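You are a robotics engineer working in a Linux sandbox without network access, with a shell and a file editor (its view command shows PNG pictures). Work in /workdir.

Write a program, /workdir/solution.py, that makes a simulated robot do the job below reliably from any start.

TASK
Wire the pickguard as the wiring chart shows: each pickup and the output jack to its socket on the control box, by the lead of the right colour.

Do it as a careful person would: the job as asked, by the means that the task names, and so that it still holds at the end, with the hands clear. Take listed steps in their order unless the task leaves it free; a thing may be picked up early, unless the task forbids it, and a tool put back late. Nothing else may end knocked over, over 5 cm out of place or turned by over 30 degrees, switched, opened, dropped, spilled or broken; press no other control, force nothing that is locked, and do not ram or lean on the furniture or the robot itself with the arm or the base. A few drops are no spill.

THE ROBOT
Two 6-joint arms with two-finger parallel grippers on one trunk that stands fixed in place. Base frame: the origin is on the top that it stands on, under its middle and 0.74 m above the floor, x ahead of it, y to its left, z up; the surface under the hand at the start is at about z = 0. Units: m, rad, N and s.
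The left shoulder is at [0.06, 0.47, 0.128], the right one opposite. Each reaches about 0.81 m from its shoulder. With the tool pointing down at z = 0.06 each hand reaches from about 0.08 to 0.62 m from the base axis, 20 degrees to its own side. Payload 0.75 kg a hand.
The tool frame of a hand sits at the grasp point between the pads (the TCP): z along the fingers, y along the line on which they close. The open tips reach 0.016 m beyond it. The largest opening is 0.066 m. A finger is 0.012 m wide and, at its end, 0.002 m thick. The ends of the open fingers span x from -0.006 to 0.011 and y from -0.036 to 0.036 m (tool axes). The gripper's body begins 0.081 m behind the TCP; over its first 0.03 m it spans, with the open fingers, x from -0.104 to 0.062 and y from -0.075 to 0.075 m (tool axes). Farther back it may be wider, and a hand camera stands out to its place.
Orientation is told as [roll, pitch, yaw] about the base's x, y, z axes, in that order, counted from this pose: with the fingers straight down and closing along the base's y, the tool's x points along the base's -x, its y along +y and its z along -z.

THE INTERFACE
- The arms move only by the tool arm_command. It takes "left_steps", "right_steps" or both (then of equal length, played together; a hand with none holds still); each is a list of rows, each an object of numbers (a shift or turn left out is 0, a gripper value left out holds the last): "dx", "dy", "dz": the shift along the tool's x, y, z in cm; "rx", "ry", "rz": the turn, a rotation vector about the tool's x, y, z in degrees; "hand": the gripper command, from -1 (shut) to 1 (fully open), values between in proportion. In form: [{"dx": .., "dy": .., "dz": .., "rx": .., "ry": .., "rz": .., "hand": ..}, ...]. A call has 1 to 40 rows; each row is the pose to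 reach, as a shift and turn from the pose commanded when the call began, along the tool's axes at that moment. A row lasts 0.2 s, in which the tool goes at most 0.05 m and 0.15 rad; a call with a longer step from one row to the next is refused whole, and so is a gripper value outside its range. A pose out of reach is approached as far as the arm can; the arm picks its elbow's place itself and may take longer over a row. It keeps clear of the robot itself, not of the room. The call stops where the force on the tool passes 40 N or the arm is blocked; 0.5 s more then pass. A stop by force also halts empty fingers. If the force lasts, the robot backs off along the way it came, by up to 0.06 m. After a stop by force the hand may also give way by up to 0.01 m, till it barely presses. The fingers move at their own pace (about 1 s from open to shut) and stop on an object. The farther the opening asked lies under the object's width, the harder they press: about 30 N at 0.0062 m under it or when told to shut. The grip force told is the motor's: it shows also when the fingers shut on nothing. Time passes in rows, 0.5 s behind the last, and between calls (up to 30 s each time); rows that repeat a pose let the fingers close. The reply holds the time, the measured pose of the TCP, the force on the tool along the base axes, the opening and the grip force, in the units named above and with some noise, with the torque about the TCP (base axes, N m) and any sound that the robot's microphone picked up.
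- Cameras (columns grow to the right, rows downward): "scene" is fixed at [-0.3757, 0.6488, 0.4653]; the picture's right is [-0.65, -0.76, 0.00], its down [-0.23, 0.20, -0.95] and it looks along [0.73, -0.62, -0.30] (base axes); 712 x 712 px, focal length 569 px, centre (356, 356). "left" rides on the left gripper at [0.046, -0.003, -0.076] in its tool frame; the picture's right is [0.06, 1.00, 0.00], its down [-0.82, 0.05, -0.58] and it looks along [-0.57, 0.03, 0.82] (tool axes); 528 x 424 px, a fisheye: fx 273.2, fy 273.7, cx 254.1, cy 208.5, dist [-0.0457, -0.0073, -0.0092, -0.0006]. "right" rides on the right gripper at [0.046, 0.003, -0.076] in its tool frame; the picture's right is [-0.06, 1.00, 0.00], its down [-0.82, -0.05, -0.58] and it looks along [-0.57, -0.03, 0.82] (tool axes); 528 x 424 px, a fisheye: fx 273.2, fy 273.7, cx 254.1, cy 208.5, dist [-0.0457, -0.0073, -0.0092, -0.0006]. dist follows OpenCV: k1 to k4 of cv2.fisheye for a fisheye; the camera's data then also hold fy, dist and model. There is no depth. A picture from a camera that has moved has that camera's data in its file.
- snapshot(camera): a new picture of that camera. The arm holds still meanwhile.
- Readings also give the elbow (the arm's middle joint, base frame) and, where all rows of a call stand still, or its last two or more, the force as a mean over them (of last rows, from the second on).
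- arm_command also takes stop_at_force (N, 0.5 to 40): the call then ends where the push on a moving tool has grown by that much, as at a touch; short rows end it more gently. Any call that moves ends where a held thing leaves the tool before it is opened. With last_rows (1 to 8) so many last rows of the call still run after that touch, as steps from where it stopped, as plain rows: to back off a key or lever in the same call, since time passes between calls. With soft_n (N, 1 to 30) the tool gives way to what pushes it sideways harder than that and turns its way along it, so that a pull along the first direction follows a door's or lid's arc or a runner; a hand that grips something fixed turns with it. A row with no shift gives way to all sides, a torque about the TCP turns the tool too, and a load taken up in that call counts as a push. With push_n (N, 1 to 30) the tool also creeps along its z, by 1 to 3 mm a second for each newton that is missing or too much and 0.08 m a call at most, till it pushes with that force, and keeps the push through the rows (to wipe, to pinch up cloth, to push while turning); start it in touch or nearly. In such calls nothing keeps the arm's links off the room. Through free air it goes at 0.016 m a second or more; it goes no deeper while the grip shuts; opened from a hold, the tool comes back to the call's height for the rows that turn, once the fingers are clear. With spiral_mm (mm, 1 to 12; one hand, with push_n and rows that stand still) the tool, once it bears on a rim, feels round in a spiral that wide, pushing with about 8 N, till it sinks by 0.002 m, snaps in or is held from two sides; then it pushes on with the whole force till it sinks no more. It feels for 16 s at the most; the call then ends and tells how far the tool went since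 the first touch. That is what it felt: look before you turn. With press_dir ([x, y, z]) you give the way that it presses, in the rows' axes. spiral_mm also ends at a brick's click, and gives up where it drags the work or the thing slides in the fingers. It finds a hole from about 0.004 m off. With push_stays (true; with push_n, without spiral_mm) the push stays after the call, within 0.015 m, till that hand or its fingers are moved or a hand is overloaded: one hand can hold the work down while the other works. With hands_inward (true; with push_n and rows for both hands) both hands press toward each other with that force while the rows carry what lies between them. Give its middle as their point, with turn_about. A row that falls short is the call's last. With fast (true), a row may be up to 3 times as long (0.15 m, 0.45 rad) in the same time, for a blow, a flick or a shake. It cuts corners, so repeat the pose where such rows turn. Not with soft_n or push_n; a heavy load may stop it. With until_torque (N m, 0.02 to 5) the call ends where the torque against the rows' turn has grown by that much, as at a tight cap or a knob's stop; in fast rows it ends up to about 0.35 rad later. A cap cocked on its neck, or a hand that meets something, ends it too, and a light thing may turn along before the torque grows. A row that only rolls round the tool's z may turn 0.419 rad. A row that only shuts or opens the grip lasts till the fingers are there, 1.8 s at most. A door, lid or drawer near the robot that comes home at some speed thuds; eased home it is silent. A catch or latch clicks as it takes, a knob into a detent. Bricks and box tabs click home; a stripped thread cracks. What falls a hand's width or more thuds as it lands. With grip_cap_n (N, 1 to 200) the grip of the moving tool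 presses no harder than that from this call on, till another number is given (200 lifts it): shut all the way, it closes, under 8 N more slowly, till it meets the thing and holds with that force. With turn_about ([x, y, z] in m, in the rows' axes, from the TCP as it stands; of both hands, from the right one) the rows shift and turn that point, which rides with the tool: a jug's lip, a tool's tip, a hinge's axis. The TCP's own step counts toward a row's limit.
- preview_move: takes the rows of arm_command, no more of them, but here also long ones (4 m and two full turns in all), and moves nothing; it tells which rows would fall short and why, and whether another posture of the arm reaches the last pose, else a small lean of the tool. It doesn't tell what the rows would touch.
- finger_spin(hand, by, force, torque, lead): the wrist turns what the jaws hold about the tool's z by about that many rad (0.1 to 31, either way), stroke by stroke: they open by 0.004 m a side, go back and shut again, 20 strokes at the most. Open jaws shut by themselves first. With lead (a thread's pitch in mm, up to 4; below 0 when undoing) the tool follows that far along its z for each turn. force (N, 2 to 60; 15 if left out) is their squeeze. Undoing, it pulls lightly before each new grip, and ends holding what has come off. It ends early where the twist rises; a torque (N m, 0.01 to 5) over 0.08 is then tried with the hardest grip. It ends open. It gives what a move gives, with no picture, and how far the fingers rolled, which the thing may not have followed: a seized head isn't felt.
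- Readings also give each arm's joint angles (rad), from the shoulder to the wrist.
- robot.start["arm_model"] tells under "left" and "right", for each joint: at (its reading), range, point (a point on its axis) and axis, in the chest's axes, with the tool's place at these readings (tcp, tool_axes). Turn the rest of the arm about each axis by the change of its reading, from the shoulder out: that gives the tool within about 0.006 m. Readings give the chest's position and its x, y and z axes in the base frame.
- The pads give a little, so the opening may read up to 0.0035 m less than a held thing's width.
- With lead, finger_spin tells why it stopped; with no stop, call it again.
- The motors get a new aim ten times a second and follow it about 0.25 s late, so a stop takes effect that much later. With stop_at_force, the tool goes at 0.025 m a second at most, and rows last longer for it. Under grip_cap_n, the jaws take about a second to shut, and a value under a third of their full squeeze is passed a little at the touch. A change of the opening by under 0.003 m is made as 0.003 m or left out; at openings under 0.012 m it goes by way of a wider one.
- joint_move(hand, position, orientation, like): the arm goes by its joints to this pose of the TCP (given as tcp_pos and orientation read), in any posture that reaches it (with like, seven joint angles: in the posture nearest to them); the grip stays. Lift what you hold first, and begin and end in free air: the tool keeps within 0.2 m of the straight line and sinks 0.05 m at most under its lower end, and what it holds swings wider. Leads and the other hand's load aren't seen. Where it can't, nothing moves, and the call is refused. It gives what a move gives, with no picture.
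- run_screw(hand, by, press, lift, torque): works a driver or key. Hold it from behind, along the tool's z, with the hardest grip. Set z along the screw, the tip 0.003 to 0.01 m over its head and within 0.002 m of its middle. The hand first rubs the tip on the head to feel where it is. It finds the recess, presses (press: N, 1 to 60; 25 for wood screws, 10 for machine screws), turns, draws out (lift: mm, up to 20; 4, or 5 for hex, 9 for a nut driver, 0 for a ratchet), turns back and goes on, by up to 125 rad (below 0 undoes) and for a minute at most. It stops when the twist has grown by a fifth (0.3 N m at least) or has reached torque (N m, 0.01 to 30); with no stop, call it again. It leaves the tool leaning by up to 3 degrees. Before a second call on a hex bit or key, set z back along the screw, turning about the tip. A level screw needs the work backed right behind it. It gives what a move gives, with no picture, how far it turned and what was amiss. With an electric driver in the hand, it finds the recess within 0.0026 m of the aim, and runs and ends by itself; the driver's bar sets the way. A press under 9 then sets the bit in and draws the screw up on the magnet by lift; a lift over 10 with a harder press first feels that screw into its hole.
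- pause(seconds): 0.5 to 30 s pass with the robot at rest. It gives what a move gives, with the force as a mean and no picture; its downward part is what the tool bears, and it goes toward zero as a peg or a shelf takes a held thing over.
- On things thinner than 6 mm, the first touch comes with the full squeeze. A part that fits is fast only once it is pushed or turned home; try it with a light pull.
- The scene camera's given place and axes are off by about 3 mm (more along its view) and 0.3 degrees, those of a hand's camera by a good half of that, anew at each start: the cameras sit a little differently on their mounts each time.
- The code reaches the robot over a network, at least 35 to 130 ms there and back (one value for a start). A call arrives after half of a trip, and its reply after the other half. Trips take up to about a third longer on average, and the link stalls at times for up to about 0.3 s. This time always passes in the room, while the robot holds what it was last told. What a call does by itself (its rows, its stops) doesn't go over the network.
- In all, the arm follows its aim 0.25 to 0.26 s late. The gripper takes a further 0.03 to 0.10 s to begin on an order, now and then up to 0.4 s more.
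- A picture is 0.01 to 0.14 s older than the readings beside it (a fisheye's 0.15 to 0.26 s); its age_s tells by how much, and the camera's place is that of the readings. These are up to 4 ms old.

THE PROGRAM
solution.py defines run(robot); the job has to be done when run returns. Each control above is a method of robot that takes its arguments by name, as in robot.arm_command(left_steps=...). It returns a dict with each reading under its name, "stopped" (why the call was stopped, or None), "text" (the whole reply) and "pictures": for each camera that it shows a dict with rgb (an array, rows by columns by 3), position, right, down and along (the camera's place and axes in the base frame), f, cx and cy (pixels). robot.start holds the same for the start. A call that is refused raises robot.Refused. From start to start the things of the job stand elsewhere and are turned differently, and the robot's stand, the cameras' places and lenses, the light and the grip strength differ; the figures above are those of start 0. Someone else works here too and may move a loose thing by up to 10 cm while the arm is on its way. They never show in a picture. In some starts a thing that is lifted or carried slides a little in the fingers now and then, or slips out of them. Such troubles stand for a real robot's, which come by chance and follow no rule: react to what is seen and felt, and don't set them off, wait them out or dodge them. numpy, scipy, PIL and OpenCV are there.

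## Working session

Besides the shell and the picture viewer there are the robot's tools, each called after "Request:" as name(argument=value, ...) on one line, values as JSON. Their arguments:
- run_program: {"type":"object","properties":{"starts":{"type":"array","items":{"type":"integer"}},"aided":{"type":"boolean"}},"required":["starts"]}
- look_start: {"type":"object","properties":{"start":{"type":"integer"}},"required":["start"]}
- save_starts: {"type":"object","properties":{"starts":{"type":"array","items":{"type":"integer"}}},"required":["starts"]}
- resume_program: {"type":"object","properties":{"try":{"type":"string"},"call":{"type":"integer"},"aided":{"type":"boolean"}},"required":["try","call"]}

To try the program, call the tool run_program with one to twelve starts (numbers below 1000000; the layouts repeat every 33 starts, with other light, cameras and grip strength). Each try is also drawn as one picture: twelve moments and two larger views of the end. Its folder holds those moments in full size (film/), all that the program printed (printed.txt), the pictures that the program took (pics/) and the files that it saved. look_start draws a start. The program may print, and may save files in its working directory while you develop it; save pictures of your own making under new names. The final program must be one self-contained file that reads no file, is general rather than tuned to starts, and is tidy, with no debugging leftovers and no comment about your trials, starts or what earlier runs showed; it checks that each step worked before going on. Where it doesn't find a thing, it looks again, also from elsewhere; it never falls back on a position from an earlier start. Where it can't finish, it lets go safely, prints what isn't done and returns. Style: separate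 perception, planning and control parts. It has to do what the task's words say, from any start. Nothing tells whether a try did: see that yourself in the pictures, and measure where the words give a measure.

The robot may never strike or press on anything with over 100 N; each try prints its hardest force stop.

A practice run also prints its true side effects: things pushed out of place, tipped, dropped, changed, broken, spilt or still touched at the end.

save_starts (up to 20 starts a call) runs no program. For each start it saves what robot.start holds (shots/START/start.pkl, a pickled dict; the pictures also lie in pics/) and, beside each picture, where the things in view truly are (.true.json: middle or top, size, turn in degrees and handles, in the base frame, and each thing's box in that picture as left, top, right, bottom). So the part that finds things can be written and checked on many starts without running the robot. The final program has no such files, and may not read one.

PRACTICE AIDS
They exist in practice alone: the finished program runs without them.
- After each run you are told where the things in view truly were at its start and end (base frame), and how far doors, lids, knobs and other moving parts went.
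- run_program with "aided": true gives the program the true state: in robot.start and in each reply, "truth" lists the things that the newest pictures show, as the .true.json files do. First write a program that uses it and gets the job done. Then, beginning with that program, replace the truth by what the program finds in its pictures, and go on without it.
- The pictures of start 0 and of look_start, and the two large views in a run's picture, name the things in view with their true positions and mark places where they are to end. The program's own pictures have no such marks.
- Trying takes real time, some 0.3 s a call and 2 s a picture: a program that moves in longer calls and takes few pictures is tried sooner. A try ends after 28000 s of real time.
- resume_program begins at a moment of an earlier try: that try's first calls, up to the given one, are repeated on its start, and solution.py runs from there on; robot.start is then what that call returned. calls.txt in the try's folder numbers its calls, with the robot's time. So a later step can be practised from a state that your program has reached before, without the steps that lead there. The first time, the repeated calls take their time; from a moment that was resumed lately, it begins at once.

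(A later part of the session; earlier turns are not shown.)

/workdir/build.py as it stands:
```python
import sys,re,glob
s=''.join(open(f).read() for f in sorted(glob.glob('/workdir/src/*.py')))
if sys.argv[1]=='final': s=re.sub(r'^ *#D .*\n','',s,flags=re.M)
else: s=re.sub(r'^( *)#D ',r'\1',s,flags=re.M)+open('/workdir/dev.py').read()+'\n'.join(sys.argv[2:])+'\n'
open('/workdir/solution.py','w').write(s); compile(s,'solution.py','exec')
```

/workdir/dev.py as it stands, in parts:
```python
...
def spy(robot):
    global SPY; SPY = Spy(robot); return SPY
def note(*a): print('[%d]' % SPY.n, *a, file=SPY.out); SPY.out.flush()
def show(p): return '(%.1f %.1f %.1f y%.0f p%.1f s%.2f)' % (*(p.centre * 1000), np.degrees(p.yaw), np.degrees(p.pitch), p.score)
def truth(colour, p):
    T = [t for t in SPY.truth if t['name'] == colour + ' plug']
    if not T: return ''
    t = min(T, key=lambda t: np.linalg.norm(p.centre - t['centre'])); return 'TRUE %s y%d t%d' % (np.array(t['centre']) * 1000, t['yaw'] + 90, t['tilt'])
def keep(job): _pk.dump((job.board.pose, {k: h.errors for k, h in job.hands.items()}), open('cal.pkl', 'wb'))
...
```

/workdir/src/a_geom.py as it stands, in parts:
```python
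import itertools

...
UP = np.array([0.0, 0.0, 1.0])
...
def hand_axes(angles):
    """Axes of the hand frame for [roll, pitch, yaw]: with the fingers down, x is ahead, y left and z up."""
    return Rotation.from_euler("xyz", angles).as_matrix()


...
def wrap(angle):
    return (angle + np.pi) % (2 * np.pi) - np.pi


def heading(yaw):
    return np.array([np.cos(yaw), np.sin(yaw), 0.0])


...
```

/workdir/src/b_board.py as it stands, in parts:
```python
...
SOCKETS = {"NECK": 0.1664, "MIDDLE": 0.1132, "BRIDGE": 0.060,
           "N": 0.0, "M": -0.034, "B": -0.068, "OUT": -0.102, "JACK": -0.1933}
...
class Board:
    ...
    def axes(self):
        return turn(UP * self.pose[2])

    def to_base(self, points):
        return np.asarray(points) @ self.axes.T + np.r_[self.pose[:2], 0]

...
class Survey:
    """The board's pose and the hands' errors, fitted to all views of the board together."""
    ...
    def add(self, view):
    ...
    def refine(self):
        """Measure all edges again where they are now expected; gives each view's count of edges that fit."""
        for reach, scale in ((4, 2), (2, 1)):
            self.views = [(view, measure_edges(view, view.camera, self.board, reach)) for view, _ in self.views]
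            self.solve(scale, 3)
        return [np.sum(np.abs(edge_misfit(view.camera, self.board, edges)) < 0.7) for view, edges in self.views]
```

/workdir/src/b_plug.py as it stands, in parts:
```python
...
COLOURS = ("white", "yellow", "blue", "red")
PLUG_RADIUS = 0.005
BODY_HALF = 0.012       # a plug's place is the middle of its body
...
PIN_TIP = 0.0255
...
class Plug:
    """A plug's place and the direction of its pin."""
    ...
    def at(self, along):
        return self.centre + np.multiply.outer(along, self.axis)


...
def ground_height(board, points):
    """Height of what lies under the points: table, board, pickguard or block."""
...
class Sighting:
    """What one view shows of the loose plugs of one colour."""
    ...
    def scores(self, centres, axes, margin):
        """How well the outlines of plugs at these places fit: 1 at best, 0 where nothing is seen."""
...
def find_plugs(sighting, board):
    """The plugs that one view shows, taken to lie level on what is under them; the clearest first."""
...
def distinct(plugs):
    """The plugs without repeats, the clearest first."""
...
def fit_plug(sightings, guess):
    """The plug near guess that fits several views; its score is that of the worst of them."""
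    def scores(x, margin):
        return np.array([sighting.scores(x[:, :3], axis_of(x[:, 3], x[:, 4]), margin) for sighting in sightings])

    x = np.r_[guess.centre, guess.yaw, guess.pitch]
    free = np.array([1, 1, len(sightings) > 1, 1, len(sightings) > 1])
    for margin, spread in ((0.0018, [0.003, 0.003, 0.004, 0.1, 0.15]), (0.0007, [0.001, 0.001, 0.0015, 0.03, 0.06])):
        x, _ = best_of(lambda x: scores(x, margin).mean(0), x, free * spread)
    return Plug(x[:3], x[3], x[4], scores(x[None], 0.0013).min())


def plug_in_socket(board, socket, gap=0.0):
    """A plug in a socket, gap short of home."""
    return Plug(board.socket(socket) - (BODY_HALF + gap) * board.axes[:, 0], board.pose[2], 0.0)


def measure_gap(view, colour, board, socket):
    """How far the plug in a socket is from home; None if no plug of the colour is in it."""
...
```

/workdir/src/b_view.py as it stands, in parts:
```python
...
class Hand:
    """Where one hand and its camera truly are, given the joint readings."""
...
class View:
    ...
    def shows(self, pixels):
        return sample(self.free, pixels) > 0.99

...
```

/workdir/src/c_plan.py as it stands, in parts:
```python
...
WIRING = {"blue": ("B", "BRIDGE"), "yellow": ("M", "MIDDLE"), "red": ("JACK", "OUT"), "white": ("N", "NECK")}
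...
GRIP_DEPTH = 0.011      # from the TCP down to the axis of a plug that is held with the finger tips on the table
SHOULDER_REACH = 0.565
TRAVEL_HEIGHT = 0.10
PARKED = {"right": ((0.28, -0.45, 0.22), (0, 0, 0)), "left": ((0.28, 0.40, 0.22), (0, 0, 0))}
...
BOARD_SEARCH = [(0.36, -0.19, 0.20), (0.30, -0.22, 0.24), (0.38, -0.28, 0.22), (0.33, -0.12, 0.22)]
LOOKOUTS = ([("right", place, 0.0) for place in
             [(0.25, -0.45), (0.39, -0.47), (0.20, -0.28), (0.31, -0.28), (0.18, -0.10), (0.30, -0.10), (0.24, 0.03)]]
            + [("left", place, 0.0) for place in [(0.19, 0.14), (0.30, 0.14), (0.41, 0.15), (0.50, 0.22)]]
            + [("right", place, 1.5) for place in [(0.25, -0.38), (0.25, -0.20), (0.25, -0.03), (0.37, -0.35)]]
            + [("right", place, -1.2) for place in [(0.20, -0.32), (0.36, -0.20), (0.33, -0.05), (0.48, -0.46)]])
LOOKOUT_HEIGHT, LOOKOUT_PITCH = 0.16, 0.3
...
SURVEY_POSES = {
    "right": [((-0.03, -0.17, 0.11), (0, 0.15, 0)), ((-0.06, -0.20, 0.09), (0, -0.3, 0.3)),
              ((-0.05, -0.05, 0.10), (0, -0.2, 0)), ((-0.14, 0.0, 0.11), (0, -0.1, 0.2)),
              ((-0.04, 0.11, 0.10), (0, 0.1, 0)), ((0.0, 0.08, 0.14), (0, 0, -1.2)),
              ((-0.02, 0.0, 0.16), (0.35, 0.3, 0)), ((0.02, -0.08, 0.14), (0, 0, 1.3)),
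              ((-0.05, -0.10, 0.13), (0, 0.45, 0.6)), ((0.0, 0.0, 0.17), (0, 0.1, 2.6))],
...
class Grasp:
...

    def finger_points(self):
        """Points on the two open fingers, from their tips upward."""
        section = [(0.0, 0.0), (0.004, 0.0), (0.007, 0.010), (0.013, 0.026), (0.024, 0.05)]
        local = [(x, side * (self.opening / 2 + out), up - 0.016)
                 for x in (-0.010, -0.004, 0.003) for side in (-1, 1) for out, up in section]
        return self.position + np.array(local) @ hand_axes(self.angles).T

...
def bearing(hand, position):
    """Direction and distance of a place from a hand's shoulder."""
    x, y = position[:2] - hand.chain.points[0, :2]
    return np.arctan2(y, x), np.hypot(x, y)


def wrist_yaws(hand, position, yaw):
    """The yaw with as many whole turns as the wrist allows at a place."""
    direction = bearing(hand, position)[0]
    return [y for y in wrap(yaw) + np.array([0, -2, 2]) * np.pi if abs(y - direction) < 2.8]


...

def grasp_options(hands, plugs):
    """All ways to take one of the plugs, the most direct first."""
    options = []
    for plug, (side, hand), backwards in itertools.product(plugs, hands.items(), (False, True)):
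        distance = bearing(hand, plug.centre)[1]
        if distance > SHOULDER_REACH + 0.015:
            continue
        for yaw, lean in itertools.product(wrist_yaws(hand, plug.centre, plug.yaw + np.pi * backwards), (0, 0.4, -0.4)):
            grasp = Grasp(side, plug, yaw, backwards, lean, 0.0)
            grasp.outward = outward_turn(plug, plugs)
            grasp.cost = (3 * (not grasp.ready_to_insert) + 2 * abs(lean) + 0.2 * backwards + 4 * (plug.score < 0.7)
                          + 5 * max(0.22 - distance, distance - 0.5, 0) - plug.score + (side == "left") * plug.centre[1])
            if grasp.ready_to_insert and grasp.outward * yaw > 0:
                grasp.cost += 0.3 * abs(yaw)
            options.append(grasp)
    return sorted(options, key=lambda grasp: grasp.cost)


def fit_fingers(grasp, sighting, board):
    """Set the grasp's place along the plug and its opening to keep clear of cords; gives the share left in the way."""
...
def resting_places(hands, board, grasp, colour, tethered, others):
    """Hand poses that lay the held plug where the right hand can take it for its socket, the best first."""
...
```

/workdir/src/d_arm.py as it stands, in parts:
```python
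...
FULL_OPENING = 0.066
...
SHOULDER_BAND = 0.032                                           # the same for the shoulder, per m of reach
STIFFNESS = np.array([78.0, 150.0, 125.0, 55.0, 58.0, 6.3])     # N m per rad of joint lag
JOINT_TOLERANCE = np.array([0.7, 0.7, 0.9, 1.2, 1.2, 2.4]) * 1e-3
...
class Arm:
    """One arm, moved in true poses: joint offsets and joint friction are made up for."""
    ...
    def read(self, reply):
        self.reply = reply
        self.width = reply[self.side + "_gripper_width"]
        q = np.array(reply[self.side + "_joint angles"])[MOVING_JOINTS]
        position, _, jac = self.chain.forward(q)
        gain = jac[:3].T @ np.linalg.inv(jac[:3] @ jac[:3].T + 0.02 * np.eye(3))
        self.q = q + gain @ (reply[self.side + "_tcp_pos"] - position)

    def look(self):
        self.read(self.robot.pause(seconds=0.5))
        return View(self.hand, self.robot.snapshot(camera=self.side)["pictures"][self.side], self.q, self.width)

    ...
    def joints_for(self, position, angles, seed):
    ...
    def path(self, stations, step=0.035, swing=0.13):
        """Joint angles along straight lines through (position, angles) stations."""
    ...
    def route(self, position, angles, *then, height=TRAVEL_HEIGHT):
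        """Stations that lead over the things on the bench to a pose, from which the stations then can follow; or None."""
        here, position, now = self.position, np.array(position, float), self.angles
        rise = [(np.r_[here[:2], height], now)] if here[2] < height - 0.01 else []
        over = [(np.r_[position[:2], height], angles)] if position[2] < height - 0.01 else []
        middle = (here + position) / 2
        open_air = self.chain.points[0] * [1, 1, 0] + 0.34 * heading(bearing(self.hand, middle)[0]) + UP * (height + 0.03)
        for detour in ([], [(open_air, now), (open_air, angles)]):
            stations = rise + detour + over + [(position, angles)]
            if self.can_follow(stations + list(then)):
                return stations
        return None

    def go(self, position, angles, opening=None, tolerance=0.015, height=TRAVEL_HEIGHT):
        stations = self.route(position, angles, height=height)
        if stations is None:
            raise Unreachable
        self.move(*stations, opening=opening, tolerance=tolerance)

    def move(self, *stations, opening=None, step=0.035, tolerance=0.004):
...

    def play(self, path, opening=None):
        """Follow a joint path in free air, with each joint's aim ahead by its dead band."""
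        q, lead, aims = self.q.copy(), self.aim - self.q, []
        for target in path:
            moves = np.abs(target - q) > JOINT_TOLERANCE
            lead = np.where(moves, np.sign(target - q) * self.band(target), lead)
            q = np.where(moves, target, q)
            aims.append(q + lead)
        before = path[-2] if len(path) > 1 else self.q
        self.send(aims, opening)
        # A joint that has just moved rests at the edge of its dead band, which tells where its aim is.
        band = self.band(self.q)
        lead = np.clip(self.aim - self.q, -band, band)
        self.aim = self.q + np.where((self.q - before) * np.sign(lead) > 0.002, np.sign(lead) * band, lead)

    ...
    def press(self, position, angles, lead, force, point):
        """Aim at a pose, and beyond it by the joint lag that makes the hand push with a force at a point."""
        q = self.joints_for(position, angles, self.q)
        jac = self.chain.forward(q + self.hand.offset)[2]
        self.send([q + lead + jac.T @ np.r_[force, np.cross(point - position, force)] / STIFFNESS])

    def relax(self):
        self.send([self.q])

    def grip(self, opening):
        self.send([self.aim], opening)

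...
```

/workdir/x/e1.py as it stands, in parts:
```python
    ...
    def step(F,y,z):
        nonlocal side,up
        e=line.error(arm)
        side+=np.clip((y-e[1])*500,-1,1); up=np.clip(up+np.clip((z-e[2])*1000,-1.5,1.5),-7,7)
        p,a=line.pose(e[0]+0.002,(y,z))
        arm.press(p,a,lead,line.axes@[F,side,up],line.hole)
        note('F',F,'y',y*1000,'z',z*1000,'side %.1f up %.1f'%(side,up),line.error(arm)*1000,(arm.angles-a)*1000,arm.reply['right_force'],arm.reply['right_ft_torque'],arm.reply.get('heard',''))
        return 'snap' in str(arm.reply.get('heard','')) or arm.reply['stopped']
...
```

```bash
cd /workdir && python3 - <<'E'
import re
def sub(f,a,b):
    s=open(f).read(); assert s.count(a)==1,(f,a,s.count(a)); open(f,'w').write(s.replace(a,b))
d='src/d_arm.py'
sub(d,'[78.0, 150.0, 125.0, 55.0, 58.0, 6.3]','[75.0, 260.0, 220.0, 55.0, 100.0, 6.3]')
sub(d,"""        rise = [(np.r_[here[:2], height], now)] if here[2] < height - 0.01 else []
        over = [(np.r_[position[:2], height], angles)] if position[2] < height - 0.01 else []
""","""        rise = [(lifted(self.hand, here, height), now)] if here[2] < height - 0.01 else []
        over = [(lifted(self.hand, position, height), angles)] if position[2] < height - 0.01 else []
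""")
c='src/c_plan.py'
sub(c,'''def wrist_yaws(''','''def lifted(hand, position, height):
    """The place at a height above a position, drawn toward the shoulder where it would be out of reach."""
    direction, distance = bearing(hand, position)
    excess = max(distance - np.sqrt(0.592 ** 2 - (height + 0.072) ** 2), 0)
    return np.r_[position[:2], height] - excess * heading(direction)


def wrist_yaws(''')
sub('src/b_plug.py',"""    return Plug(x[:3], x[3], x[4], scores(x[None], 0.0013).min())
""","""    #D if 'SPY' in globals(): note('  views', scores(x[None], 0.0013).ravel())
    return Plug(x[:3], x[3], x[4], (scores(x[None], 0.0013).min() + scores(x[None], 0.0013).mean()) / 2)


def settled(plug, board):
    \"\"\"The plug laid exactly level on what is under it, if that is how it seems to lie; else the plug as it is.\"\"\"
    ground = ground_height(board, plug.at(np.array([-BODY_HALF, BODY_HALF])))
    if ground[0] != ground[1] or abs(plug.pitch) > 0.11 or abs(plug.centre[2] - PLUG_RADIUS - ground[0] - 0.0007) > 0.0035:
        return plug
    return Plug(np.r_[plug.centre[:2], ground[0] + PLUG_RADIUS], plug.yaw, 0.0, plug.score)
""")
E
cat > src/e_task.py <<'E'


# ============================================================================
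# Control: the job
# ============================================================================

HELD_WIDTH = (0.0075, 0.0105)       # what the gripper reads on a plug's body
PIN_LENGTH = PIN_TIP - BODY_HALF
HOME_GAP = 0.002
RELEASE_OPENING = 0.02


class Job:
    def __init__(self, robot):
        self.robot = robot
        self.hands = {side: Hand(robot.start, side) for side in ("right", "left")}
        self.arms = {side: Arm(robot, hand) for side, hand in self.hands.items()}
        self.survey = Survey(list(self.hands.values()), (*BOARD_SEARCH[0][:2], 0.0))
        self.board = self.survey.board
        self.filled = {}        # socket: colour of the plug in it
        self.seen = {colour: [] for colour in COLOURS}
        self.tried = []         # grasps
        self.parked = set()

    # ---- arms

    def use(self, side):
        """An arm, with the other one out of its way."""
        for other in self.arms:
            if other != side:
                self.park(other)
        self.parked.discard(side)
        return self.arms[side]

    def park(self, side):
        if side not in self.parked:
            self.arms[side].go(*PARKED[side], opening=FULL_OPENING)
            self.parked.add(side)

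    def view_from(self, side, position, angles):
        """A view from a hand pose; None if the arm can't get there."""
        arm = self.use(side)
        try:
            arm.go(position, np.array(angles, float), opening=FULL_OPENING)
        except Unreachable:
            return None
        return arm.look()

    # ---- finding things

    def locate_board(self):
        """Find the board and learn the hands' errors from it."""
        for position in BOARD_SEARCH:
            view = self.view_from("right", position, (0, 0, 0))
            if view is not None and self.survey.add(view):
                break
        else:
            return False
        for side, poses in SURVEY_POSES.items():
            for position, angles in poses:
                view = self.view_from(side, self.board.to_base(position), np.add(angles, UP * self.board.pose[2]))
                if view is not None:
                    self.survey.add(view)
            counts = self.survey.refine()
            #D note('survey', side, np.array(counts), self.board.pose * 1000, self.hands[side].errors * 1000)
        #D keep(self)
        for colour in COLOURS:
            self.seen[colour] = distinct([plug for view, _ in self.survey.views for plug in self.loose_plugs(view, colour)
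                                          if plug.score > 0.75])
        return sum(count > 60 for count, (view, _) in zip(counts, self.survey.views) if view.hand.side == "right") >= 5

    def sighting(self, view, colour):
        return Sighting(view, colour, self.board, [plug_in_socket(self.board, socket) for socket in self.filled])

    def loose_plugs(self, view, colour):
        return [plug for plug in find_plugs(self.sighting(view, colour), self.board)
                if 0.05 < plug.centre[0] < 0.65 and -0.65 < plug.centre[1] < 0.36]

    def search(self, colour, thorough):
        """The loose plugs of a lead, looked for first where they were seen last."""
        wanted = sum(socket not in self.filled for socket in WIRING[colour])
        hint = self.seen[colour][0].centre if self.seen[colour] else self.board.socket(WIRING[colour][0]) - [0.15, 0, 0]
        plugs = []
        for side, place, yaw in sorted(LOOKOUTS, key=lambda at: np.linalg.norm(
                at[1] - 0.04 * heading(at[2])[:2] - hint[:2]) + 0.08 * (at[2] != 0)):
            view = self.view_from(side, (*place, LOOKOUT_HEIGHT), (0, LOOKOUT_PITCH, yaw))
            if view is not None:
                plugs = distinct(plugs + self.loose_plugs(view, colour))
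            if sum(plug.score > 0.75 for plug in plugs) >= wanted and not thorough:
                break
        self.seen[colour] = plugs[:wanted + 2]
        #D note('search', colour, [show(p) for p in plugs[:4]])
        return self.seen[colour]

    def inspect(self, grasp, colour):
        """Look at a grasp's plug closely from the sides and from above; gives it and the last sighting, or None."""
        sightings, angles = [], (0, grasp.lean, grasp.angles[2])
        for sideways in (0.045, -0.045, 0.0):
            for part in (1.0, 0.5):
                position = grasp.plug.centre + hand_axes(angles) @ [0.02 * part, sideways * part, 0.085]
                view = self.view_from(grasp.side, position, angles)
                if view is not None:
                    sightings.append(self.sighting(view, colour))
                    break
        if not sightings:
            return None
        starts = [plug for plug in find_plugs(sightings[-1], self.board)
                  if np.linalg.norm(plug.centre - grasp.plug.centre) < 0.025]
        plug = max((fit_plug(sightings, start) for start in starts[:1] + [grasp.plug]), key=lambda plug: plug.score)
        #D note('inspect', len(sightings), show(plug), truth(colour, plug))
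        if plug.score < 0.6 or abs(wrap(plug.yaw - grasp.plug.yaw)) > 0.6:
            return None
        return settled(plug, self.board), sightings[-1]

    # ---- taking and laying down

    def approach(self, grasp):
        """The way to a grasp; None if there is none."""
        arm = self.use(grasp.side)
        above = grasp.position + 0.05 * hand_axes(grasp.angles)[:, 2]
        above = lifted(arm.hand, above, above[2])
        margin = 0.008 * heading(bearing(arm.hand, above)[0]) + 0.003 * UP
        return arm.route(above, grasp.angles, (grasp.position, grasp.angles), (grasp.position - margin, grasp.angles))

    def choose_grasp(self, colour, thorough):
        """The best grasp on a loose plug of a lead, after a close look; None if there is none."""
        inspected, cramped = {}, []
        for grasp in grasp_options(self.hands, self.search(colour, thorough), self.tried):
            key = id(grasp.plug), grasp.side
            if inspected.get(key, True) is None or self.approach(grasp) is None:
                continue
            if key not in inspected:
                inspected[key] = self.inspect(grasp, colour)
            if inspected[key] is not None:
                grasp.plug, sighting = inspected[key]
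                blocked = fit_fingers(grasp, sighting, self.board)
                #D note('grasp', grasp.side, grasp.backwards, grasp.lean, grasp.angles, grasp.along, grasp.opening, 'blocked', blocked)
                if blocked < 0.03 and grasp.cost < min(cramped, default=(np.inf,))[0]:
                    return grasp
                cramped.append((grasp.cost + 20 * blocked, len(cramped), grasp))
                if grasp.cost > min(cramped)[0]:
                    break
        return min(cramped)[2] if cramped else None

    def pick(self, grasp):
        """Carry out a grasp and lift the plug; gives the plug in the hand frame, or None."""
        self.tried.append(grasp)
        arm, angles, position, stations = self.arms[grasp.side], grasp.angles, grasp.position, self.approach(grasp)
        if stations is None:
            return None
        up, level = hand_axes(angles)[:, 2], grasp.plug.pitch == 0
        arm.move(*stations, opening=grasp.opening)
        arm.move((position + 0.022 * up, angles), tolerance=0.003)
        for height in (0.016, 0.011, 0.006, 0.003, 0.0, -0.003, -0.006)[:None if level else 5]:
            arm.play([arm.joints_for(position + height * up, angles, arm.q)])
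            above = (arm.position - position) @ up
            #D note('  down', height * 1000, (arm.position - position) @ hand_axes(angles) * 1000, (arm.angles - angles) * 1000)
            if height < 0.01 and above > height + 0.002:
                break
        held = None
        if above < 0.0055:
            arm.grip(0.0)
            centre = (grasp.plug.centre - arm.position) @ hand_axes(arm.angles)
            held = Plug((centre[0], 0, min(centre[2] + 0.002, -GRIP_DEPTH) if level else centre[2]),
                        0.0, grasp.plug.pitch - arm.angles[1])
            #D note('shut', arm.width, centre * 1000, show(held))
        if held is not None and HELD_WIDTH[0] < arm.width < HELD_WIDTH[1] + 0.003:
            start = arm.position
            arm.play([arm.joints_for(start + 0.014 * up, angles, arm.q)])
            if (arm.position - start) @ up < 0.004:
                held = None
        else:
            held = None
        if held is None:
            arm.grip(grasp.opening)
        arm.draw_back()
        return held if arm.width > HELD_WIDTH[0] else None

    def lay_down(self, grasp, colour):
        """Lay the held plug where it can be taken for its socket."""
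        arm = self.arms[grasp.side]
        others = [plug for other in COLOURS for plug in self.seen[other]]
        places = resting_places(self.hands, self.board, grasp, colour, colour in self.filled.values(), others)
        for position, angles in places[:60]:
            stations = arm.route(position, angles, height=0.075)
            if stations is not None:
                arm.move(*stations, tolerance=0.003)
                #D note('laid', arm.position * 1000, arm.angles, arm.width)
                self.seen[colour].insert(0, Plug(position, angles[2], 0.0))
                break
        self.let_go(arm)

    @staticmethod
    def let_go(arm):
        arm.grip(RELEASE_OPENING)
        arm.draw_back()

    # ---- plugging in

    def plug_in(self, held, colour, socket):
        """Bring the held plug's pin into the socket and push it home; gives whether the plug is in the socket."""
        arm = self.arms["right"]
        line = Line(self.board, socket, held)
        arm.go(*line.pose(-0.035, (0, 0.012)), height=0.085)
        for offset in ((0, 0), (0, 0.0015), (0, -0.0015), (0.0015, 0), (-0.0015, 0), (0, 0.003), (0, -0.003)):
            if arm.width < HELD_WIDTH[0]:
                return False
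            arm.move(line.pose(-0.035, offset), tolerance=0.003)
            #D arm.look(); note('held', colour, socket, arm.width, show(held), 'hand', arm.position * 1000, truth(colour, Plug(arm.position, 0, 0)))
            for depth in (-0.022, -0.014, -0.008, -0.003):
                arm.play(arm.path([line.pose(depth, offset)], 0.004))
            #D note('glide', line.error(arm) * 1000)
            lead = arm.aim - arm.q
            if self.push(arm, line, offset, lead, 0.0, 8.0, 0.005):
                self.push(arm, line, line.error(arm)[1:], lead, 6.0, 20.0, PIN_LENGTH + 0.003)
                arm.relax()
                #D arm.look()
                self.let_go(arm)
                return True
            #D arm.look()
            arm.relax()
            arm.move((arm.position - 0.012 * line.axis, arm.angles), step=0.004, tolerance=0.01)
        return False

    def push(self, arm, line, offset, lead, force, most, deepest, sideways=0.0):
        """Push along a line, harder each time it sticks, till the plug clicks or is that deep; gives whether it did."""
        for _ in range(40):
            depth = line.error(arm)[0]
            position, angles = line.pose(depth + 0.002, offset)
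            arm.press(position, angles, lead, line.axes @ [force, sideways, 0], line.hole)
            #D note('  push', force, sideways, line.error(arm) * 1000, arm.reply['right_force'], arm.width, arm.reply.get('heard', ''))
            if line.error(arm)[0] > deepest or "snap" in str(arm.reply.get("heard", "")):
                return True
            if arm.reply["stopped"] or arm.width < 0.002:
                return False
            if line.error(arm)[0] - depth < 0.0007:
                if force >= most:
                    return False
                force += 2.0
        return False

    def gap_at(self, socket, colour):
        """Look down on a socket: how far its plug is from home, or None if it has none."""
        for eye, yaw in (((-0.008, 0.0), 0.0), ((-0.012, 0.0), -1.3), ((-0.02, -0.02), 0.0)):
            angles = (0, 0.1, self.board.pose[2] + yaw)
            position = self.board.to_base([eye[0], SOCKETS[socket] + eye[1], 0.18]) - hand_axes(angles) @ EYE
            view = self.view_from("right", position, angles)
            gap = None if view is None else measure_gap(view, colour, self.board, socket)
            if gap is not None:
                return gap
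        return None

    def push_home(self, socket, gap):
        """Take a plug that hangs in its socket by its boot, and push on its shoulder; rock it where it binds."""
        arm = self.use("right")
        line = Line(self.board, socket, Plug((0.017, 0, -GRIP_DEPTH), 0.0, 0.0))
        depth = PIN_LENGTH - gap
        arm.go(*line.pose(depth - 0.006, (0, 0.03)), opening=RELEASE_OPENING, height=0.085)
        arm.move(line.pose(depth - 0.006), tolerance=0.002)
        for back in (0.003, 0.0):
            arm.play([arm.joints_for(*line.pose(depth - back), arm.q)])
        lead = arm.aim - arm.q
        arm.grip(0.0)
        #D note('boot', arm.width, line.error(arm) * 1000)
        for force, sideways in ((4.0, 0.0), (18.0, -2.0), (18.0, -4.0), (18.0, 0.0), (18.0, 2.0), (18.0, 4.0)):
            if self.push(arm, line, (0, 0), lead, force, 22.0, PIN_LENGTH + 0.008, sideways) or arm.reply["stopped"]:
                break
        arm.relax()
        self.let_go(arm)

    def secure(self, socket, colour):
        """See that a socket's plug is home, and push it there if it isn't; gives whether it is."""
        gap = self.gap_at(socket, colour)
        for _ in range(3):
            if gap is None or gap < HOME_GAP:
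                break
            self.push_home(socket, gap)
            gap = self.gap_at(socket, colour)
        if gap is None:
            self.filled.pop(socket, None)
        else:
            self.filled[socket] = colour
        return gap is not None and gap < HOME_GAP

    # ---- the whole

    def fill(self, socket, colour, thorough):
        """One attempt at a socket: take a plug, and either plug it in or lay it ready for that."""
        grasp = self.choose_grasp(colour, thorough)
        held = None if grasp is None else self.pick(grasp)
        if held is None:
            return
        self.seen[colour] = [plug for plug in self.seen[colour] if np.linalg.norm(plug.centre - grasp.plug.centre) > 0.02]
        if grasp.ready_to_insert and self.plug_in(held, colour, socket):
            self.secure(socket, colour)
        elif self.arms[grasp.side].width > HELD_WIDTH[0]:
            self.lay_down(grasp, colour)

    def safely(self, step, *arguments):
        """Do a step; if an arm can't follow, leave whatever the hands hold and lift them clear."""
        try:
            return step(*arguments)
        except (Unreachable, self.robot.Refused):
            #D import traceback; note(traceback.format_exc())
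            for side, arm in self.arms.items():
                if side not in self.parked:
                    with contextlib.suppress(Unreachable, self.robot.Refused):
                        self.let_go(arm)
            return None

    def do(self):
        """Do the job; gives what is left undone."""
        if not self.safely(self.locate_board):
            return ["the pickguard was not found"]
        sockets = [(socket, colour) for colour, ends in WIRING.items() for socket in ends]
        for _ in range(3):
            for socket, colour in sockets:
                for attempt in range(7):
                    if socket not in self.filled:
                        self.safely(self.fill, socket, colour, attempt == 4)
            undone = [f"the {colour} plug is not home in {socket}" for socket, colour in sockets
                      if not self.safely(self.secure, socket, colour)]
            if not undone:
                break
            #D break
        return undone


class Line:
    """The line along which a held plug goes into a socket."""

    def __init__(self, board, socket, held):
        self.hole, self.axes, self.axis = board.socket(socket), board.axes, board.axes[:, 0]
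        self.tip = held.at(PIN_TIP)
        self.angles = np.array([0.0, -held.pitch, board.pose[2] - held.yaw])

    def pose(self, depth, offset=(0, 0)):
        """The hand's pose with the pin's tip that deep, and that far left of and above the line."""
        return self.hole + self.axes @ np.r_[depth, offset] - hand_axes(self.angles) @ self.tip, self.angles

    def error(self, arm):
        """How deep the pin's tip is, and how far left of and above the line."""
        return (arm.position + hand_axes(arm.angles) @ self.tip - self.hole) @ self.axes


def run(robot):
    #D robot = spy(robot)
    job = Job(robot)
    undone = job.do()
    for side in job.arms:
        job.safely(job.park, side)
    print("Not done: " + "; ".join(undone) if undone else "All four leads are plugged in as the chart shows.")
E
python3 - <<'E'
def sub(f,a,b):
    s=open(f).read(); assert s.count(a)==1,(f,a,s.count(a)); open(f,'w').write(s.replace(a,b))
sub('/workdir/src/a_geom.py','import itertools','import contextlib\nimport itertools')
c='/workdir/src/c_plan.py'
sub(c,'SHOULDER_REACH = 0.565','EYE = np.array([-0.046, 0.0, 0.076])     # about where a hand has its camera, in the hand frame\nSHOULDER_REACH = 0.565')
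sub(c,'def grasp_options(hands, plugs):\n    """All ways to take one of the plugs, the most direct first."""','def grasp_options(hands, plugs, tried):\n    """All ways to take one of the plugs: the most direct first, those tried before late."""')
sub(c,"""            options.append(grasp)
""","""            grasp.cost += 1.5 * sum(grasp.repeats(other) for other in tried)
            options.append(grasp)
""")
sub(c,"""    def finger_points(self):""","""    def repeats(self, other):
        return ((self.side, self.backwards, self.lean) == (other.side, other.backwards, other.lean)
                and np.linalg.norm(self.plug.centre - other.plug.centre) < 0.01)

    def finger_points(self):""")
sub('/workdir/src/d_arm.py',"""    def play(self, path""",'''    def draw_back(self):
        """Draw the hand back along its fingers."""
        position = self.position + 0.045 * hand_axes(self.angles)[:, 2]
        self.move((lifted(self.hand, position, position[2]), self.angles), tolerance=0.012)

    def play(self, path''')
E
python3 build.py dev
```

```text
(no output)
```

Request:
run_program(starts=[1,2,3,4,5,6,7,8], aided=true)

```text
start 1: the program ran to its end; ended at 965 s after 1094 calls; force stops 3, the hardest at 43 N; side effects: none; picture: runs/018_start1/film.png
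truly, at the start (base frame, m): white lead middle [0.48, 0.235, 0.002]; white plug middle [0.391, 0.183, 0.005], turned 108.0 degrees; white plug middle [0.377, 0.223, 0.005], turned 108.0 degrees; yellow lead middle [0.29, -0.136, 0.002]; yellow plug middle [0.232, -0.063, 0.005], turned 25.0 degrees; yellow plug middle [0.27, -0.045, 0.005], turned 25.0 degrees; blue lead middle [0.295, -0.368, 0.002]; blue plug middle [0.248, -0.303, 0.005], turned 21.0 degrees; blue plug middle [0.288, -0.288, 0.005], turned 21.0 degrees; red lead middle [0.294, -0.449, 0.002]; red plug middle [0.237, -0.499, 0.005], turned 115.0 degrees; red plug middle [0.219, -0.461, 0.005], turned 115.0 degrees; long tone bar middle [0.315, 0.37, 0.007], turned 0.0 degrees; bridge plate middle [0.435, 0.31, 0.01], turned 0.0 degrees; plate rest middle [0.435, 0.31, 0.004], turned -90.0 degrees; short tone bar middle [0.305, 0.33, 0.006], turned 0.0 degrees
truly, at the end (base frame, m): white lead middle [0.328, -0.075, 0.034]; white plug middle [0.394, -0.166, 0.039], turned -90.0 degrees; white plug middle [0.393, 0.0, 0.039], turned -90.0 degrees; yellow lead middle [0.324, -0.131, 0.024]; yellow plug middle [0.394, -0.053, 0.039], turned -90.0 degrees; yellow plug middle [0.394, -0.2, 0.038], turned -90.0 degrees; blue lead middle [0.326, -0.176, 0.02]; blue plug middle [0.393, -0.106, 0.038], turned -89.0 degrees; blue plug middle [0.394, -0.234, 0.038], turned -90.0 degrees; red lead middle [0.334, -0.306, 0.027]; red plug middle [0.394, -0.36, 0.038], turned -90.0 degrees; red plug middle [0.393, -0.268, 0.038], turned -90.0 degrees; wiring chart middle [0.634, -0.16, 0.133], turned -90.0 degrees; long tone bar middle [0.315, 0.37, 0.007], turned 0.0 degrees; short tone bar middle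 [0.305, 0.33, 0.006], turned 0.0 degrees; finger brace middle [0.29, 0.29, 0.005], turned 0.0 degrees
Not done: the red plug is not home in JACK; the red plug is not home in OUT; the white plug is not home in N; the white plug is not home in NECK

start 2: the program ran to its end; ended at 1112 s after 1209 calls; force stops 3, the hardest at 40 N; side effects: none; picture: runs/018_start2/film.png
truly, at the start (base frame, m): white lead middle [0.266, 0.059, 0.002]; white plug middle [0.167, 0.023, 0.005], turned 83.0 degrees; white plug middle [0.172, 0.065, 0.005], turned 83.0 degrees; yellow lead middle [0.2, -0.143, 0.002]; yellow plug middle [0.206, -0.05, 0.005], turned -17.0 degrees; yellow plug middle [0.246, -0.063, 0.005], turned -17.0 degrees; blue lead middle [0.228, -0.375, 0.002]; blue plug middle [0.249, -0.297, 0.005], turned -30.0 degrees; blue plug middle [0.286, -0.318, 0.005], turned -30.0 degrees; red lead middle [0.481, -0.466, 0.002]; red plug middle [0.413, -0.5, 0.005], turned 100.0 degrees; red plug middle [0.405, -0.458, 0.005], turned 100.0 degrees; long tone bar middle [0.315, 0.37, 0.007], turned 0.0 degrees; bridge plate middle [0.435, 0.31, 0.01], turned 0.0 degrees; plate rest middle [0.435, 0.31, 0.004], turned -90.0 degrees; short tone bar middle [0.305, 0.33, 0.006], turned 0.0 degrees
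truly, at the end (base frame, m): white lead middle [0.325, -0.073, 0.029]; white plug middle [0.393, 0.0, 0.038], turned 90.0 degrees; white plug middle [0.394, -0.166, 0.038], turned -90.0 degrees; yellow lead middle [0.329, -0.126, 0.021]; yellow plug middle [0.394, -0.2, 0.039], turned -90.0 degrees; yellow plug middle [0.393, -0.053, 0.038], turned -90.0 degrees; blue lead middle [0.376, -0.158, 0.032]; blue plug middle [0.393, -0.106, 0.039], turned -90.0 degrees; blue plug middle [0.393, -0.233, 0.038], turned -91.0 degrees; red lead middle [0.354, -0.3, 0.04]; red plug middle [0.394, -0.268, 0.039], turned 90.0 degrees; red plug middle [0.393, -0.36, 0.038], turned -90.0 degrees; long tone bar middle [0.315, 0.37, 0.007], turned 0.0 degrees; short tone bar middle [0.305, 0.33, 0.006], turned 0.0 degrees; finger brace middle [0.29, 0.29, 0.005], turned 0.0 degrees; finger brace middle [0.295, 0.255, 0.005], turned -2.0 degrees
All four leads are plugged in as the chart shows.

start 3: the program ran to its end; ended at 953 s after 1078 calls; force stops 3, the hardest at 40 N; side effects: none; picture: runs/018_start3/film.png
truly, at the start (base frame, m): white lead middle [0.37, 0.106, 0.002]; white plug middle [0.274, 0.069, 0.005], turned 99.0 degrees; white plug middle [0.267, 0.11, 0.005], turned 99.0 degrees; yellow lead middle [0.233, -0.151, 0.002]; yellow plug middle [0.244, -0.059, 0.005], turned -20.0 degrees; yellow plug middle [0.283, -0.073, 0.005], turned -20.0 degrees; blue lead middle [0.258, -0.385, 0.002]; blue plug middle [0.216, -0.316, 0.005], turned 16.0 degrees; blue plug middle [0.257, -0.304, 0.005], turned 16.0 degrees; red lead middle [0.405, -0.521, 0.002]; red plug middle [0.331, -0.536, 0.005], turned 85.0 degrees; red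 plug middle [0.334, -0.495, 0.005], turned 85.0 degrees; bracing leaflet middle [0.633, 0.545, 0.133], turned -90.0 degrees; long tone bar middle [0.315, 0.32, 0.007], turned 0.0 degrees; bridge plate middle [0.435, 0.26, 0.01], turned 0.0 degrees; short tone bar middle [0.305, 0.28, 0.006], turned 0.0 degrees
truly, at the end (base frame, m): white lead middle [0.318, -0.133, 0.022]; white plug middle [0.394, -0.216, 0.039], turned -90.0 degrees; white plug middle [0.393, -0.05, 0.038], turned -90.0 degrees; yellow lead middle [0.313, -0.177, 0.02]; yellow plug middle [0.394, -0.103, 0.038], turned -90.0 degrees; yellow plug middle [0.394, -0.25, 0.038], turned -90.0 degrees; blue lead middle [0.325, -0.222, 0.021]; blue plug middle [0.394, -0.156, 0.038], turned -90.0 degrees; blue plug middle [0.394, -0.284, 0.039], turned -90.0 degrees; red lead middle [0.342, -0.357, 0.03]; red plug middle [0.394, -0.318, 0.038], turned -91.0 degrees; red plug middle [0.394, -0.41, 0.039], turned -90.0 degrees; long tone bar middle [0.315, 0.32, 0.007], turned 0.0 degrees; short tone bar middle [0.305, 0.28, 0.006], turned 0.0 degrees; finger brace middle [0.29, 0.24, 0.005], turned 0.0 degrees; finger brace middle [0.295, 0.205, 0.005], turned -2.0 degrees
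All four leads are plugged in as the chart shows.

start 4: the program ran to its end; ended at 400 s after 477 calls; force stops 0; side effects: none; picture: runs/018_start4/film.png
truly, at the start (base frame, m): white lead middle [0.248, 0.055, 0.002]; white plug middle [0.164, -0.004, 0.005], turned 113.0 degrees; white plug middle [0.147, 0.034, 0.005], turned 113.0 degrees; yellow lead middle [0.247, -0.165, 0.002]; yellow plug middle [0.246, -0.074, 0.005], turned -22.0 degrees; yellow plug middle [0.285, -0.089, 0.005], turned -22.0 degrees; blue lead middle [0.21, -0.302, 0.002]; blue plug middle [0.198, -0.222, 0.005], turned -6.0 degrees; blue plug middle [0.24, -0.226, 0.005], turned -6.0 degrees; red lead middle [0.347, -0.399, 0.004]; red plug middle [0.296, -0.42, 0.005], turned 123.0 degrees; red plug middle [0.272, -0.385, 0.005], turned 123.0 degrees; long tone bar middle [0.315, 0.37, 0.007], turned 0.0 degrees; bridge plate middle [0.435, 0.31, 0.01], turned 0.0 degrees; bracing leaflet middle [0.633, 0.595, 0.133], turned -90.0 degrees; plate rest middle [0.435, 0.31, 0.004], turned -90.0 degrees
truly, at the end (base frame, m): white lead middle [0.248, 0.055, 0.002]; white plug middle [0.164, -0.004, 0.005], turned 113.0 degrees; white plug middle [0.147, 0.034, 0.005], turned 113.0 degrees; yellow plug middle [0.394, -0.2, 0.038], turned -90.0 degrees; blue plug middle [0.394, -0.234, 0.038], turned -90.0 degrees; blue plug middle [0.393, -0.106, 0.038], turned -90.0 degrees; red lead middle [0.347, -0.399, 0.004]; red plug middle [0.296, -0.42, 0.005], turned 123.0 degrees; red plug middle [0.272, -0.385, 0.005], turned 123.0 degrees; finger brace middle [0.295, 0.255, 0.005], turned -2.0 degrees; bridge plate middle [0.435, 0.31, 0.01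], turned 0.0 degrees; plate rest middle [0.435, 0.31, 0.004], turned -90.0 degrees; bracing leaflet middle [0.633, 0.595, 0.133], turned -90.0 degrees; wiring chart middle [0.634, -0.16, 0.133], turned -90.0 degrees
Not done: the blue plug is not home in B; the blue plug is not home in BRIDGE; the yellow plug is not home in M; the yellow plug is not home in MIDDLE; the red plug is not home in JACK; the red plug is not home in OUT; the white plug is not home in N; the white plug is not home in NECK

start 5: the program ran to its end; ended at 1420 s after 1663 calls; force stops 7, the hardest at 61 N; side effects: none; picture: runs/018_start5/film.png
truly, at the start (base frame, m): white lead middle [0.365, 0.164, 0.002]; white plug middle [0.285, 0.099, 0.005], turned 117.0 degrees; white plug middle [0.266, 0.136, 0.005], turned 117.0 degrees; yellow lead middle [0.15, -0.097, 0.002]; yellow plug middle [0.196, -0.016, 0.005], turned -17.0 degrees; blue lead middle [0.209, -0.319, 0.002]; blue plug middle [0.21, -0.238, 0.005], turned -15.0 degrees; blue plug middle [0.25, -0.249, 0.005], turned -15.0 degrees; red lead middle [0.298, -0.533, 0.002]; red plug middle [0.223, -0.546, 0.005], turned 84.0 degrees; red plug middle [0.228, -0.504, 0.005], turned 84.0 degrees; bracing leaflet middle [0.583, 0.545, 0.133], turned -90.0 degrees; long tone bar middle [0.265, 0.32, 0.007], turned 0.0 degrees; bridge plate middle [0.385, 0.26, 0.01], turned 0.0 degrees; plate rest middle [0.385, 0.26, 0.004], turned -90.0 degrees; wiring chart middle [0.584, -0.21, 0.133], turned -90.0 degrees
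truly, at the end (base frame, m): white lead middle [0.259, -0.136, 0.02]; white plug middle [0.344, -0.216, 0.038], turned -90.0 degrees; white plug middle [0.344, -0.05, 0.039], turned 90.0 degrees; yellow lead middle [0.263, -0.177, 0.02]; yellow plug middle [0.344, -0.103, 0.038], turned -90.0 degrees; yellow plug middle [0.344, -0.25, 0.038], turned -90.0 degrees; blue lead middle [0.268, -0.288, 0.013]; blue plug middle [0.344, -0.284, 0.038], turned -90.0 degrees; blue plug middle [0.274, -0.211, 0.005], turned 3.0 degrees; red lead middle [0.244, -0.379, 0.018]; red plug middle [0.239, -0.332, 0.008], turned -69.0 degrees; red plug middle [0.343, -0.41, 0.038], turned -90.0 degrees; long tone bar middle [0.265, 0.32, 0.007], turned 0.0 degrees; short tone bar middle [0.255, 0.28, 0.006], turned 0.0 degrees; finger brace middle [0.24, 0.24, 0.005], turned 0.0 degrees; bridge plate middle [0.385, 0.26, 0.01], turned 0.0 degrees
Not done: the blue plug is not home in BRIDGE; the red plug is not home in OUT

start 6: the program ran to its end; ended at 1173 s after 1322 calls; force stops 4, the hardest at 46 N; side effects: none; picture: runs/018_start6/film.png
truly, at the start (base frame, m): white lead middle [0.305, 0.044, 0.002]; white plug middle [0.2, 0.054, 0.005], turned 63.0 degrees; white plug middle [0.219, 0.091, 0.005], turned 63.0 degrees; yellow lead middle [0.192, -0.13, 0.002]; yellow plug middle [0.2, -0.037, 0.005], turned -18.0 degrees; yellow plug middle [0.239, -0.05, 0.005], turned -18.0 degrees; blue lead middle [0.235, -0.293, 0.002]; blue plug middle [0.239, -0.212, 0.005], turned -18.0 degrees; blue plug middle [0.279, -0.225, 0.005], turned -18.0 degrees; red lead middle [0.285, -0.458, 0.002]; red plug middle [0.23, -0.51, 0.005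], turned 117.0 degrees; red plug middle [0.211, -0.473, 0.005], turned 117.0 degrees; long tone bar middle [0.315, 0.32, 0.007], turned 0.0 degrees; bracing leaflet middle [0.633, 0.545, 0.133], turned -90.0 degrees; bridge plate middle [0.435, 0.26, 0.01], turned 0.0 degrees; short tone bar middle [0.305, 0.28, 0.006], turned 0.0 degrees
truly, at the end (base frame, m): white lead middle [0.324, -0.136, 0.027]; white plug middle [0.394, -0.216, 0.039], turned -90.0 degrees; white plug middle [0.394, -0.05, 0.038], turned -90.0 degrees; yellow lead middle [0.313, -0.178, 0.02]; yellow plug middle [0.394, -0.103, 0.038], turned -90.0 degrees; yellow plug middle [0.393, -0.25, 0.038], turned -90.0 degrees; blue lead middle [0.324, -0.221, 0.023]; blue plug middle [0.394, -0.156, 0.039], turned -90.0 degrees; blue plug middle [0.394, -0.284, 0.038], turned -90.0 degrees; red lead middle [0.362, -0.343, 0.043]; red plug middle [0.394, -0.41, 0.039], turned -91.0 degrees; red plug middle [0.394, -0.318, 0.039], turned 90.0 degrees; short tone bar middle [0.305, 0.28, 0.006], turned 0.0 degrees; finger brace middle [0.29, 0.24, 0.005], turned 0.0 degrees; finger brace middle [0.295, 0.205, 0.005], turned -2.0 degrees; bridge plate middle [0.435, 0.26, 0.01], turned 0.0 degrees
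All four leads are plugged in as the chart shows.

start 7: the program ran to its end; ended at 912 s after 1063 calls; force stops 8, the hardest at 40 N; side effects: none; picture: runs/018_start7/film.png
truly, at the start (base frame, m): white lead middle [0.241, 0.059, 0.002]; white plug middle [0.169, -0.014, 0.005], turned 123.0 degrees; white plug middle [0.146, 0.021, 0.005], turned 123.0 degrees; yellow lead middle [0.296, -0.193, 0.002]; yellow plug middle [0.242, -0.121, 0.005], turned 32.0 degrees; yellow plug middle [0.277, -0.099, 0.005], turned 32.0 degrees; blue lead middle [0.223, -0.319, 0.002]; blue plug middle [0.198, -0.242, 0.005], turned 3.0 degrees; blue plug middle [0.24, -0.24, 0.005], turned 3.0 degrees; red lead middle [0.317, -0.508, 0.002]; red plug middle [0.242, -0.522, 0.005], turned 84.0 degrees; red plug middle [0.246, -0.48, 0.005], turned 84.0 degrees; long tone bar middle [0.315, 0.32, 0.007], turned 0.0 degrees; bracing leaflet middle [0.633, 0.545, 0.133], turned -90.0 degrees; bridge plate middle [0.435, 0.26, 0.01], turned 0.0 degrees; short tone bar middle [0.305, 0.28, 0.006], turned 0.0 degrees
truly, at the end (base frame, m): white lead middle [0.303, -0.132, 0.02]; white plug middle [0.394, -0.05, 0.038], turned -90.0 degrees; white plug middle [0.393, -0.216, 0.039], turned -90.0 degrees; yellow lead middle [0.327, -0.177, 0.024]; yellow plug middle [0.394, -0.25, 0.038], turned -90.0 degrees; yellow plug middle [0.394, -0.103, 0.039], turned -90.0 degrees; blue lead middle [0.324, -0.221, 0.023]; blue plug middle [0.393, -0.156, 0.039], turned -90.0 degrees; blue plug middle [0.394, -0.284, 0.039], turned -90.0 degrees; red lead middle [0.291, -0.34, 0.014]; red plug middle [0.394, -0.318, 0.038], turned -90.0 degrees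; red plug middle [0.24, -0.437, 0.006], turned 160.0 degrees; long tone bar middle [0.315, 0.32, 0.007], turned 0.0 degrees; short tone bar middle [0.305, 0.28, 0.006], turned 0.0 degrees; finger brace middle [0.29, 0.24, 0.005], turned 0.0 degrees; finger brace middle [0.295, 0.205, 0.005], turned -2.0 degrees
Not done: the red plug is not home in JACK

start 8: the program ran to its end; ended at 688 s after 738 calls; force stops 4, the hardest at 46 N; side effects: brace finger tipped; picture: runs/018_start8/film.png
truly, at the start (base frame, m): white lead middle [0.419, 0.137, 0.002]; white plug middle [0.334, 0.079, 0.005], turned 113.0 degrees; white plug middle [0.318, 0.118, 0.005], turned 112.0 degrees; yellow lead middle [0.137, -0.239, 0.002]; yellow plug middle [0.136, -0.146, 0.005], turned -13.0 degrees; yellow plug middle [0.177, -0.156, 0.005], turned -13.0 degrees; blue lead middle [0.245, -0.38, 0.002]; blue plug middle [0.203, -0.32, 0.005], turned 33.0 degrees; blue plug middle [0.239, -0.298, 0.005], turned 33.0 degrees; red lead middle [0.312, -0.454, 0.002]; red plug middle [0.254, -0.478, 0.005], turned 115.0 degrees; red plug middle [0.236, -0.44, 0.005], turned 115.0 degrees; bracing leaflet middle [0.583, 0.545, 0.133], turned -90.0 degrees; long tone bar middle [0.265, 0.32, 0.007], turned 0.0 degrees; bridge plate middle [0.385, 0.26, 0.01], turned 0.0 degrees; plate rest middle [0.385, 0.26, 0.004], turned -90.0 degrees
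truly, at the end (base frame, m): white lead middle [0.253, -0.132, 0.019]; white plug middle [0.343, -0.05, 0.038], turned -90.0 degrees; white plug middle [0.344, -0.216, 0.038], turned -90.0 degrees; yellow lead middle [0.263, -0.177, 0.02]; yellow plug middle [0.344, -0.103, 0.039], turned -90.0 degrees; yellow plug middle [0.344, -0.25, 0.039], turned -90.0 degrees; blue lead middle [0.275, -0.217, 0.022]; blue plug middle [0.344, -0.156, 0.039], turned -90.0 degrees; blue plug middle [0.344, -0.284, 0.039], turned -90.0 degrees; red lead middle [0.3, -0.34, 0.028]; red plug middle [0.344, -0.41, 0.038], turned -90.0 degrees; red plug middle [0.343, -0.318, 0.039], turned -90.0 degrees; long tone bar middle [0.265, 0.32, 0.007], turned 0.0 degrees; short tone bar middle [0.255, 0.28, 0.006], turned 0.0 degrees; finger brace middle [0.24, 0.24, 0.005], turned 0.0 degrees; bridge plate middle [0.385, 0.26, 0.01], turned 0.0 degrees
All four leads are plugged in as the chart shows.
```

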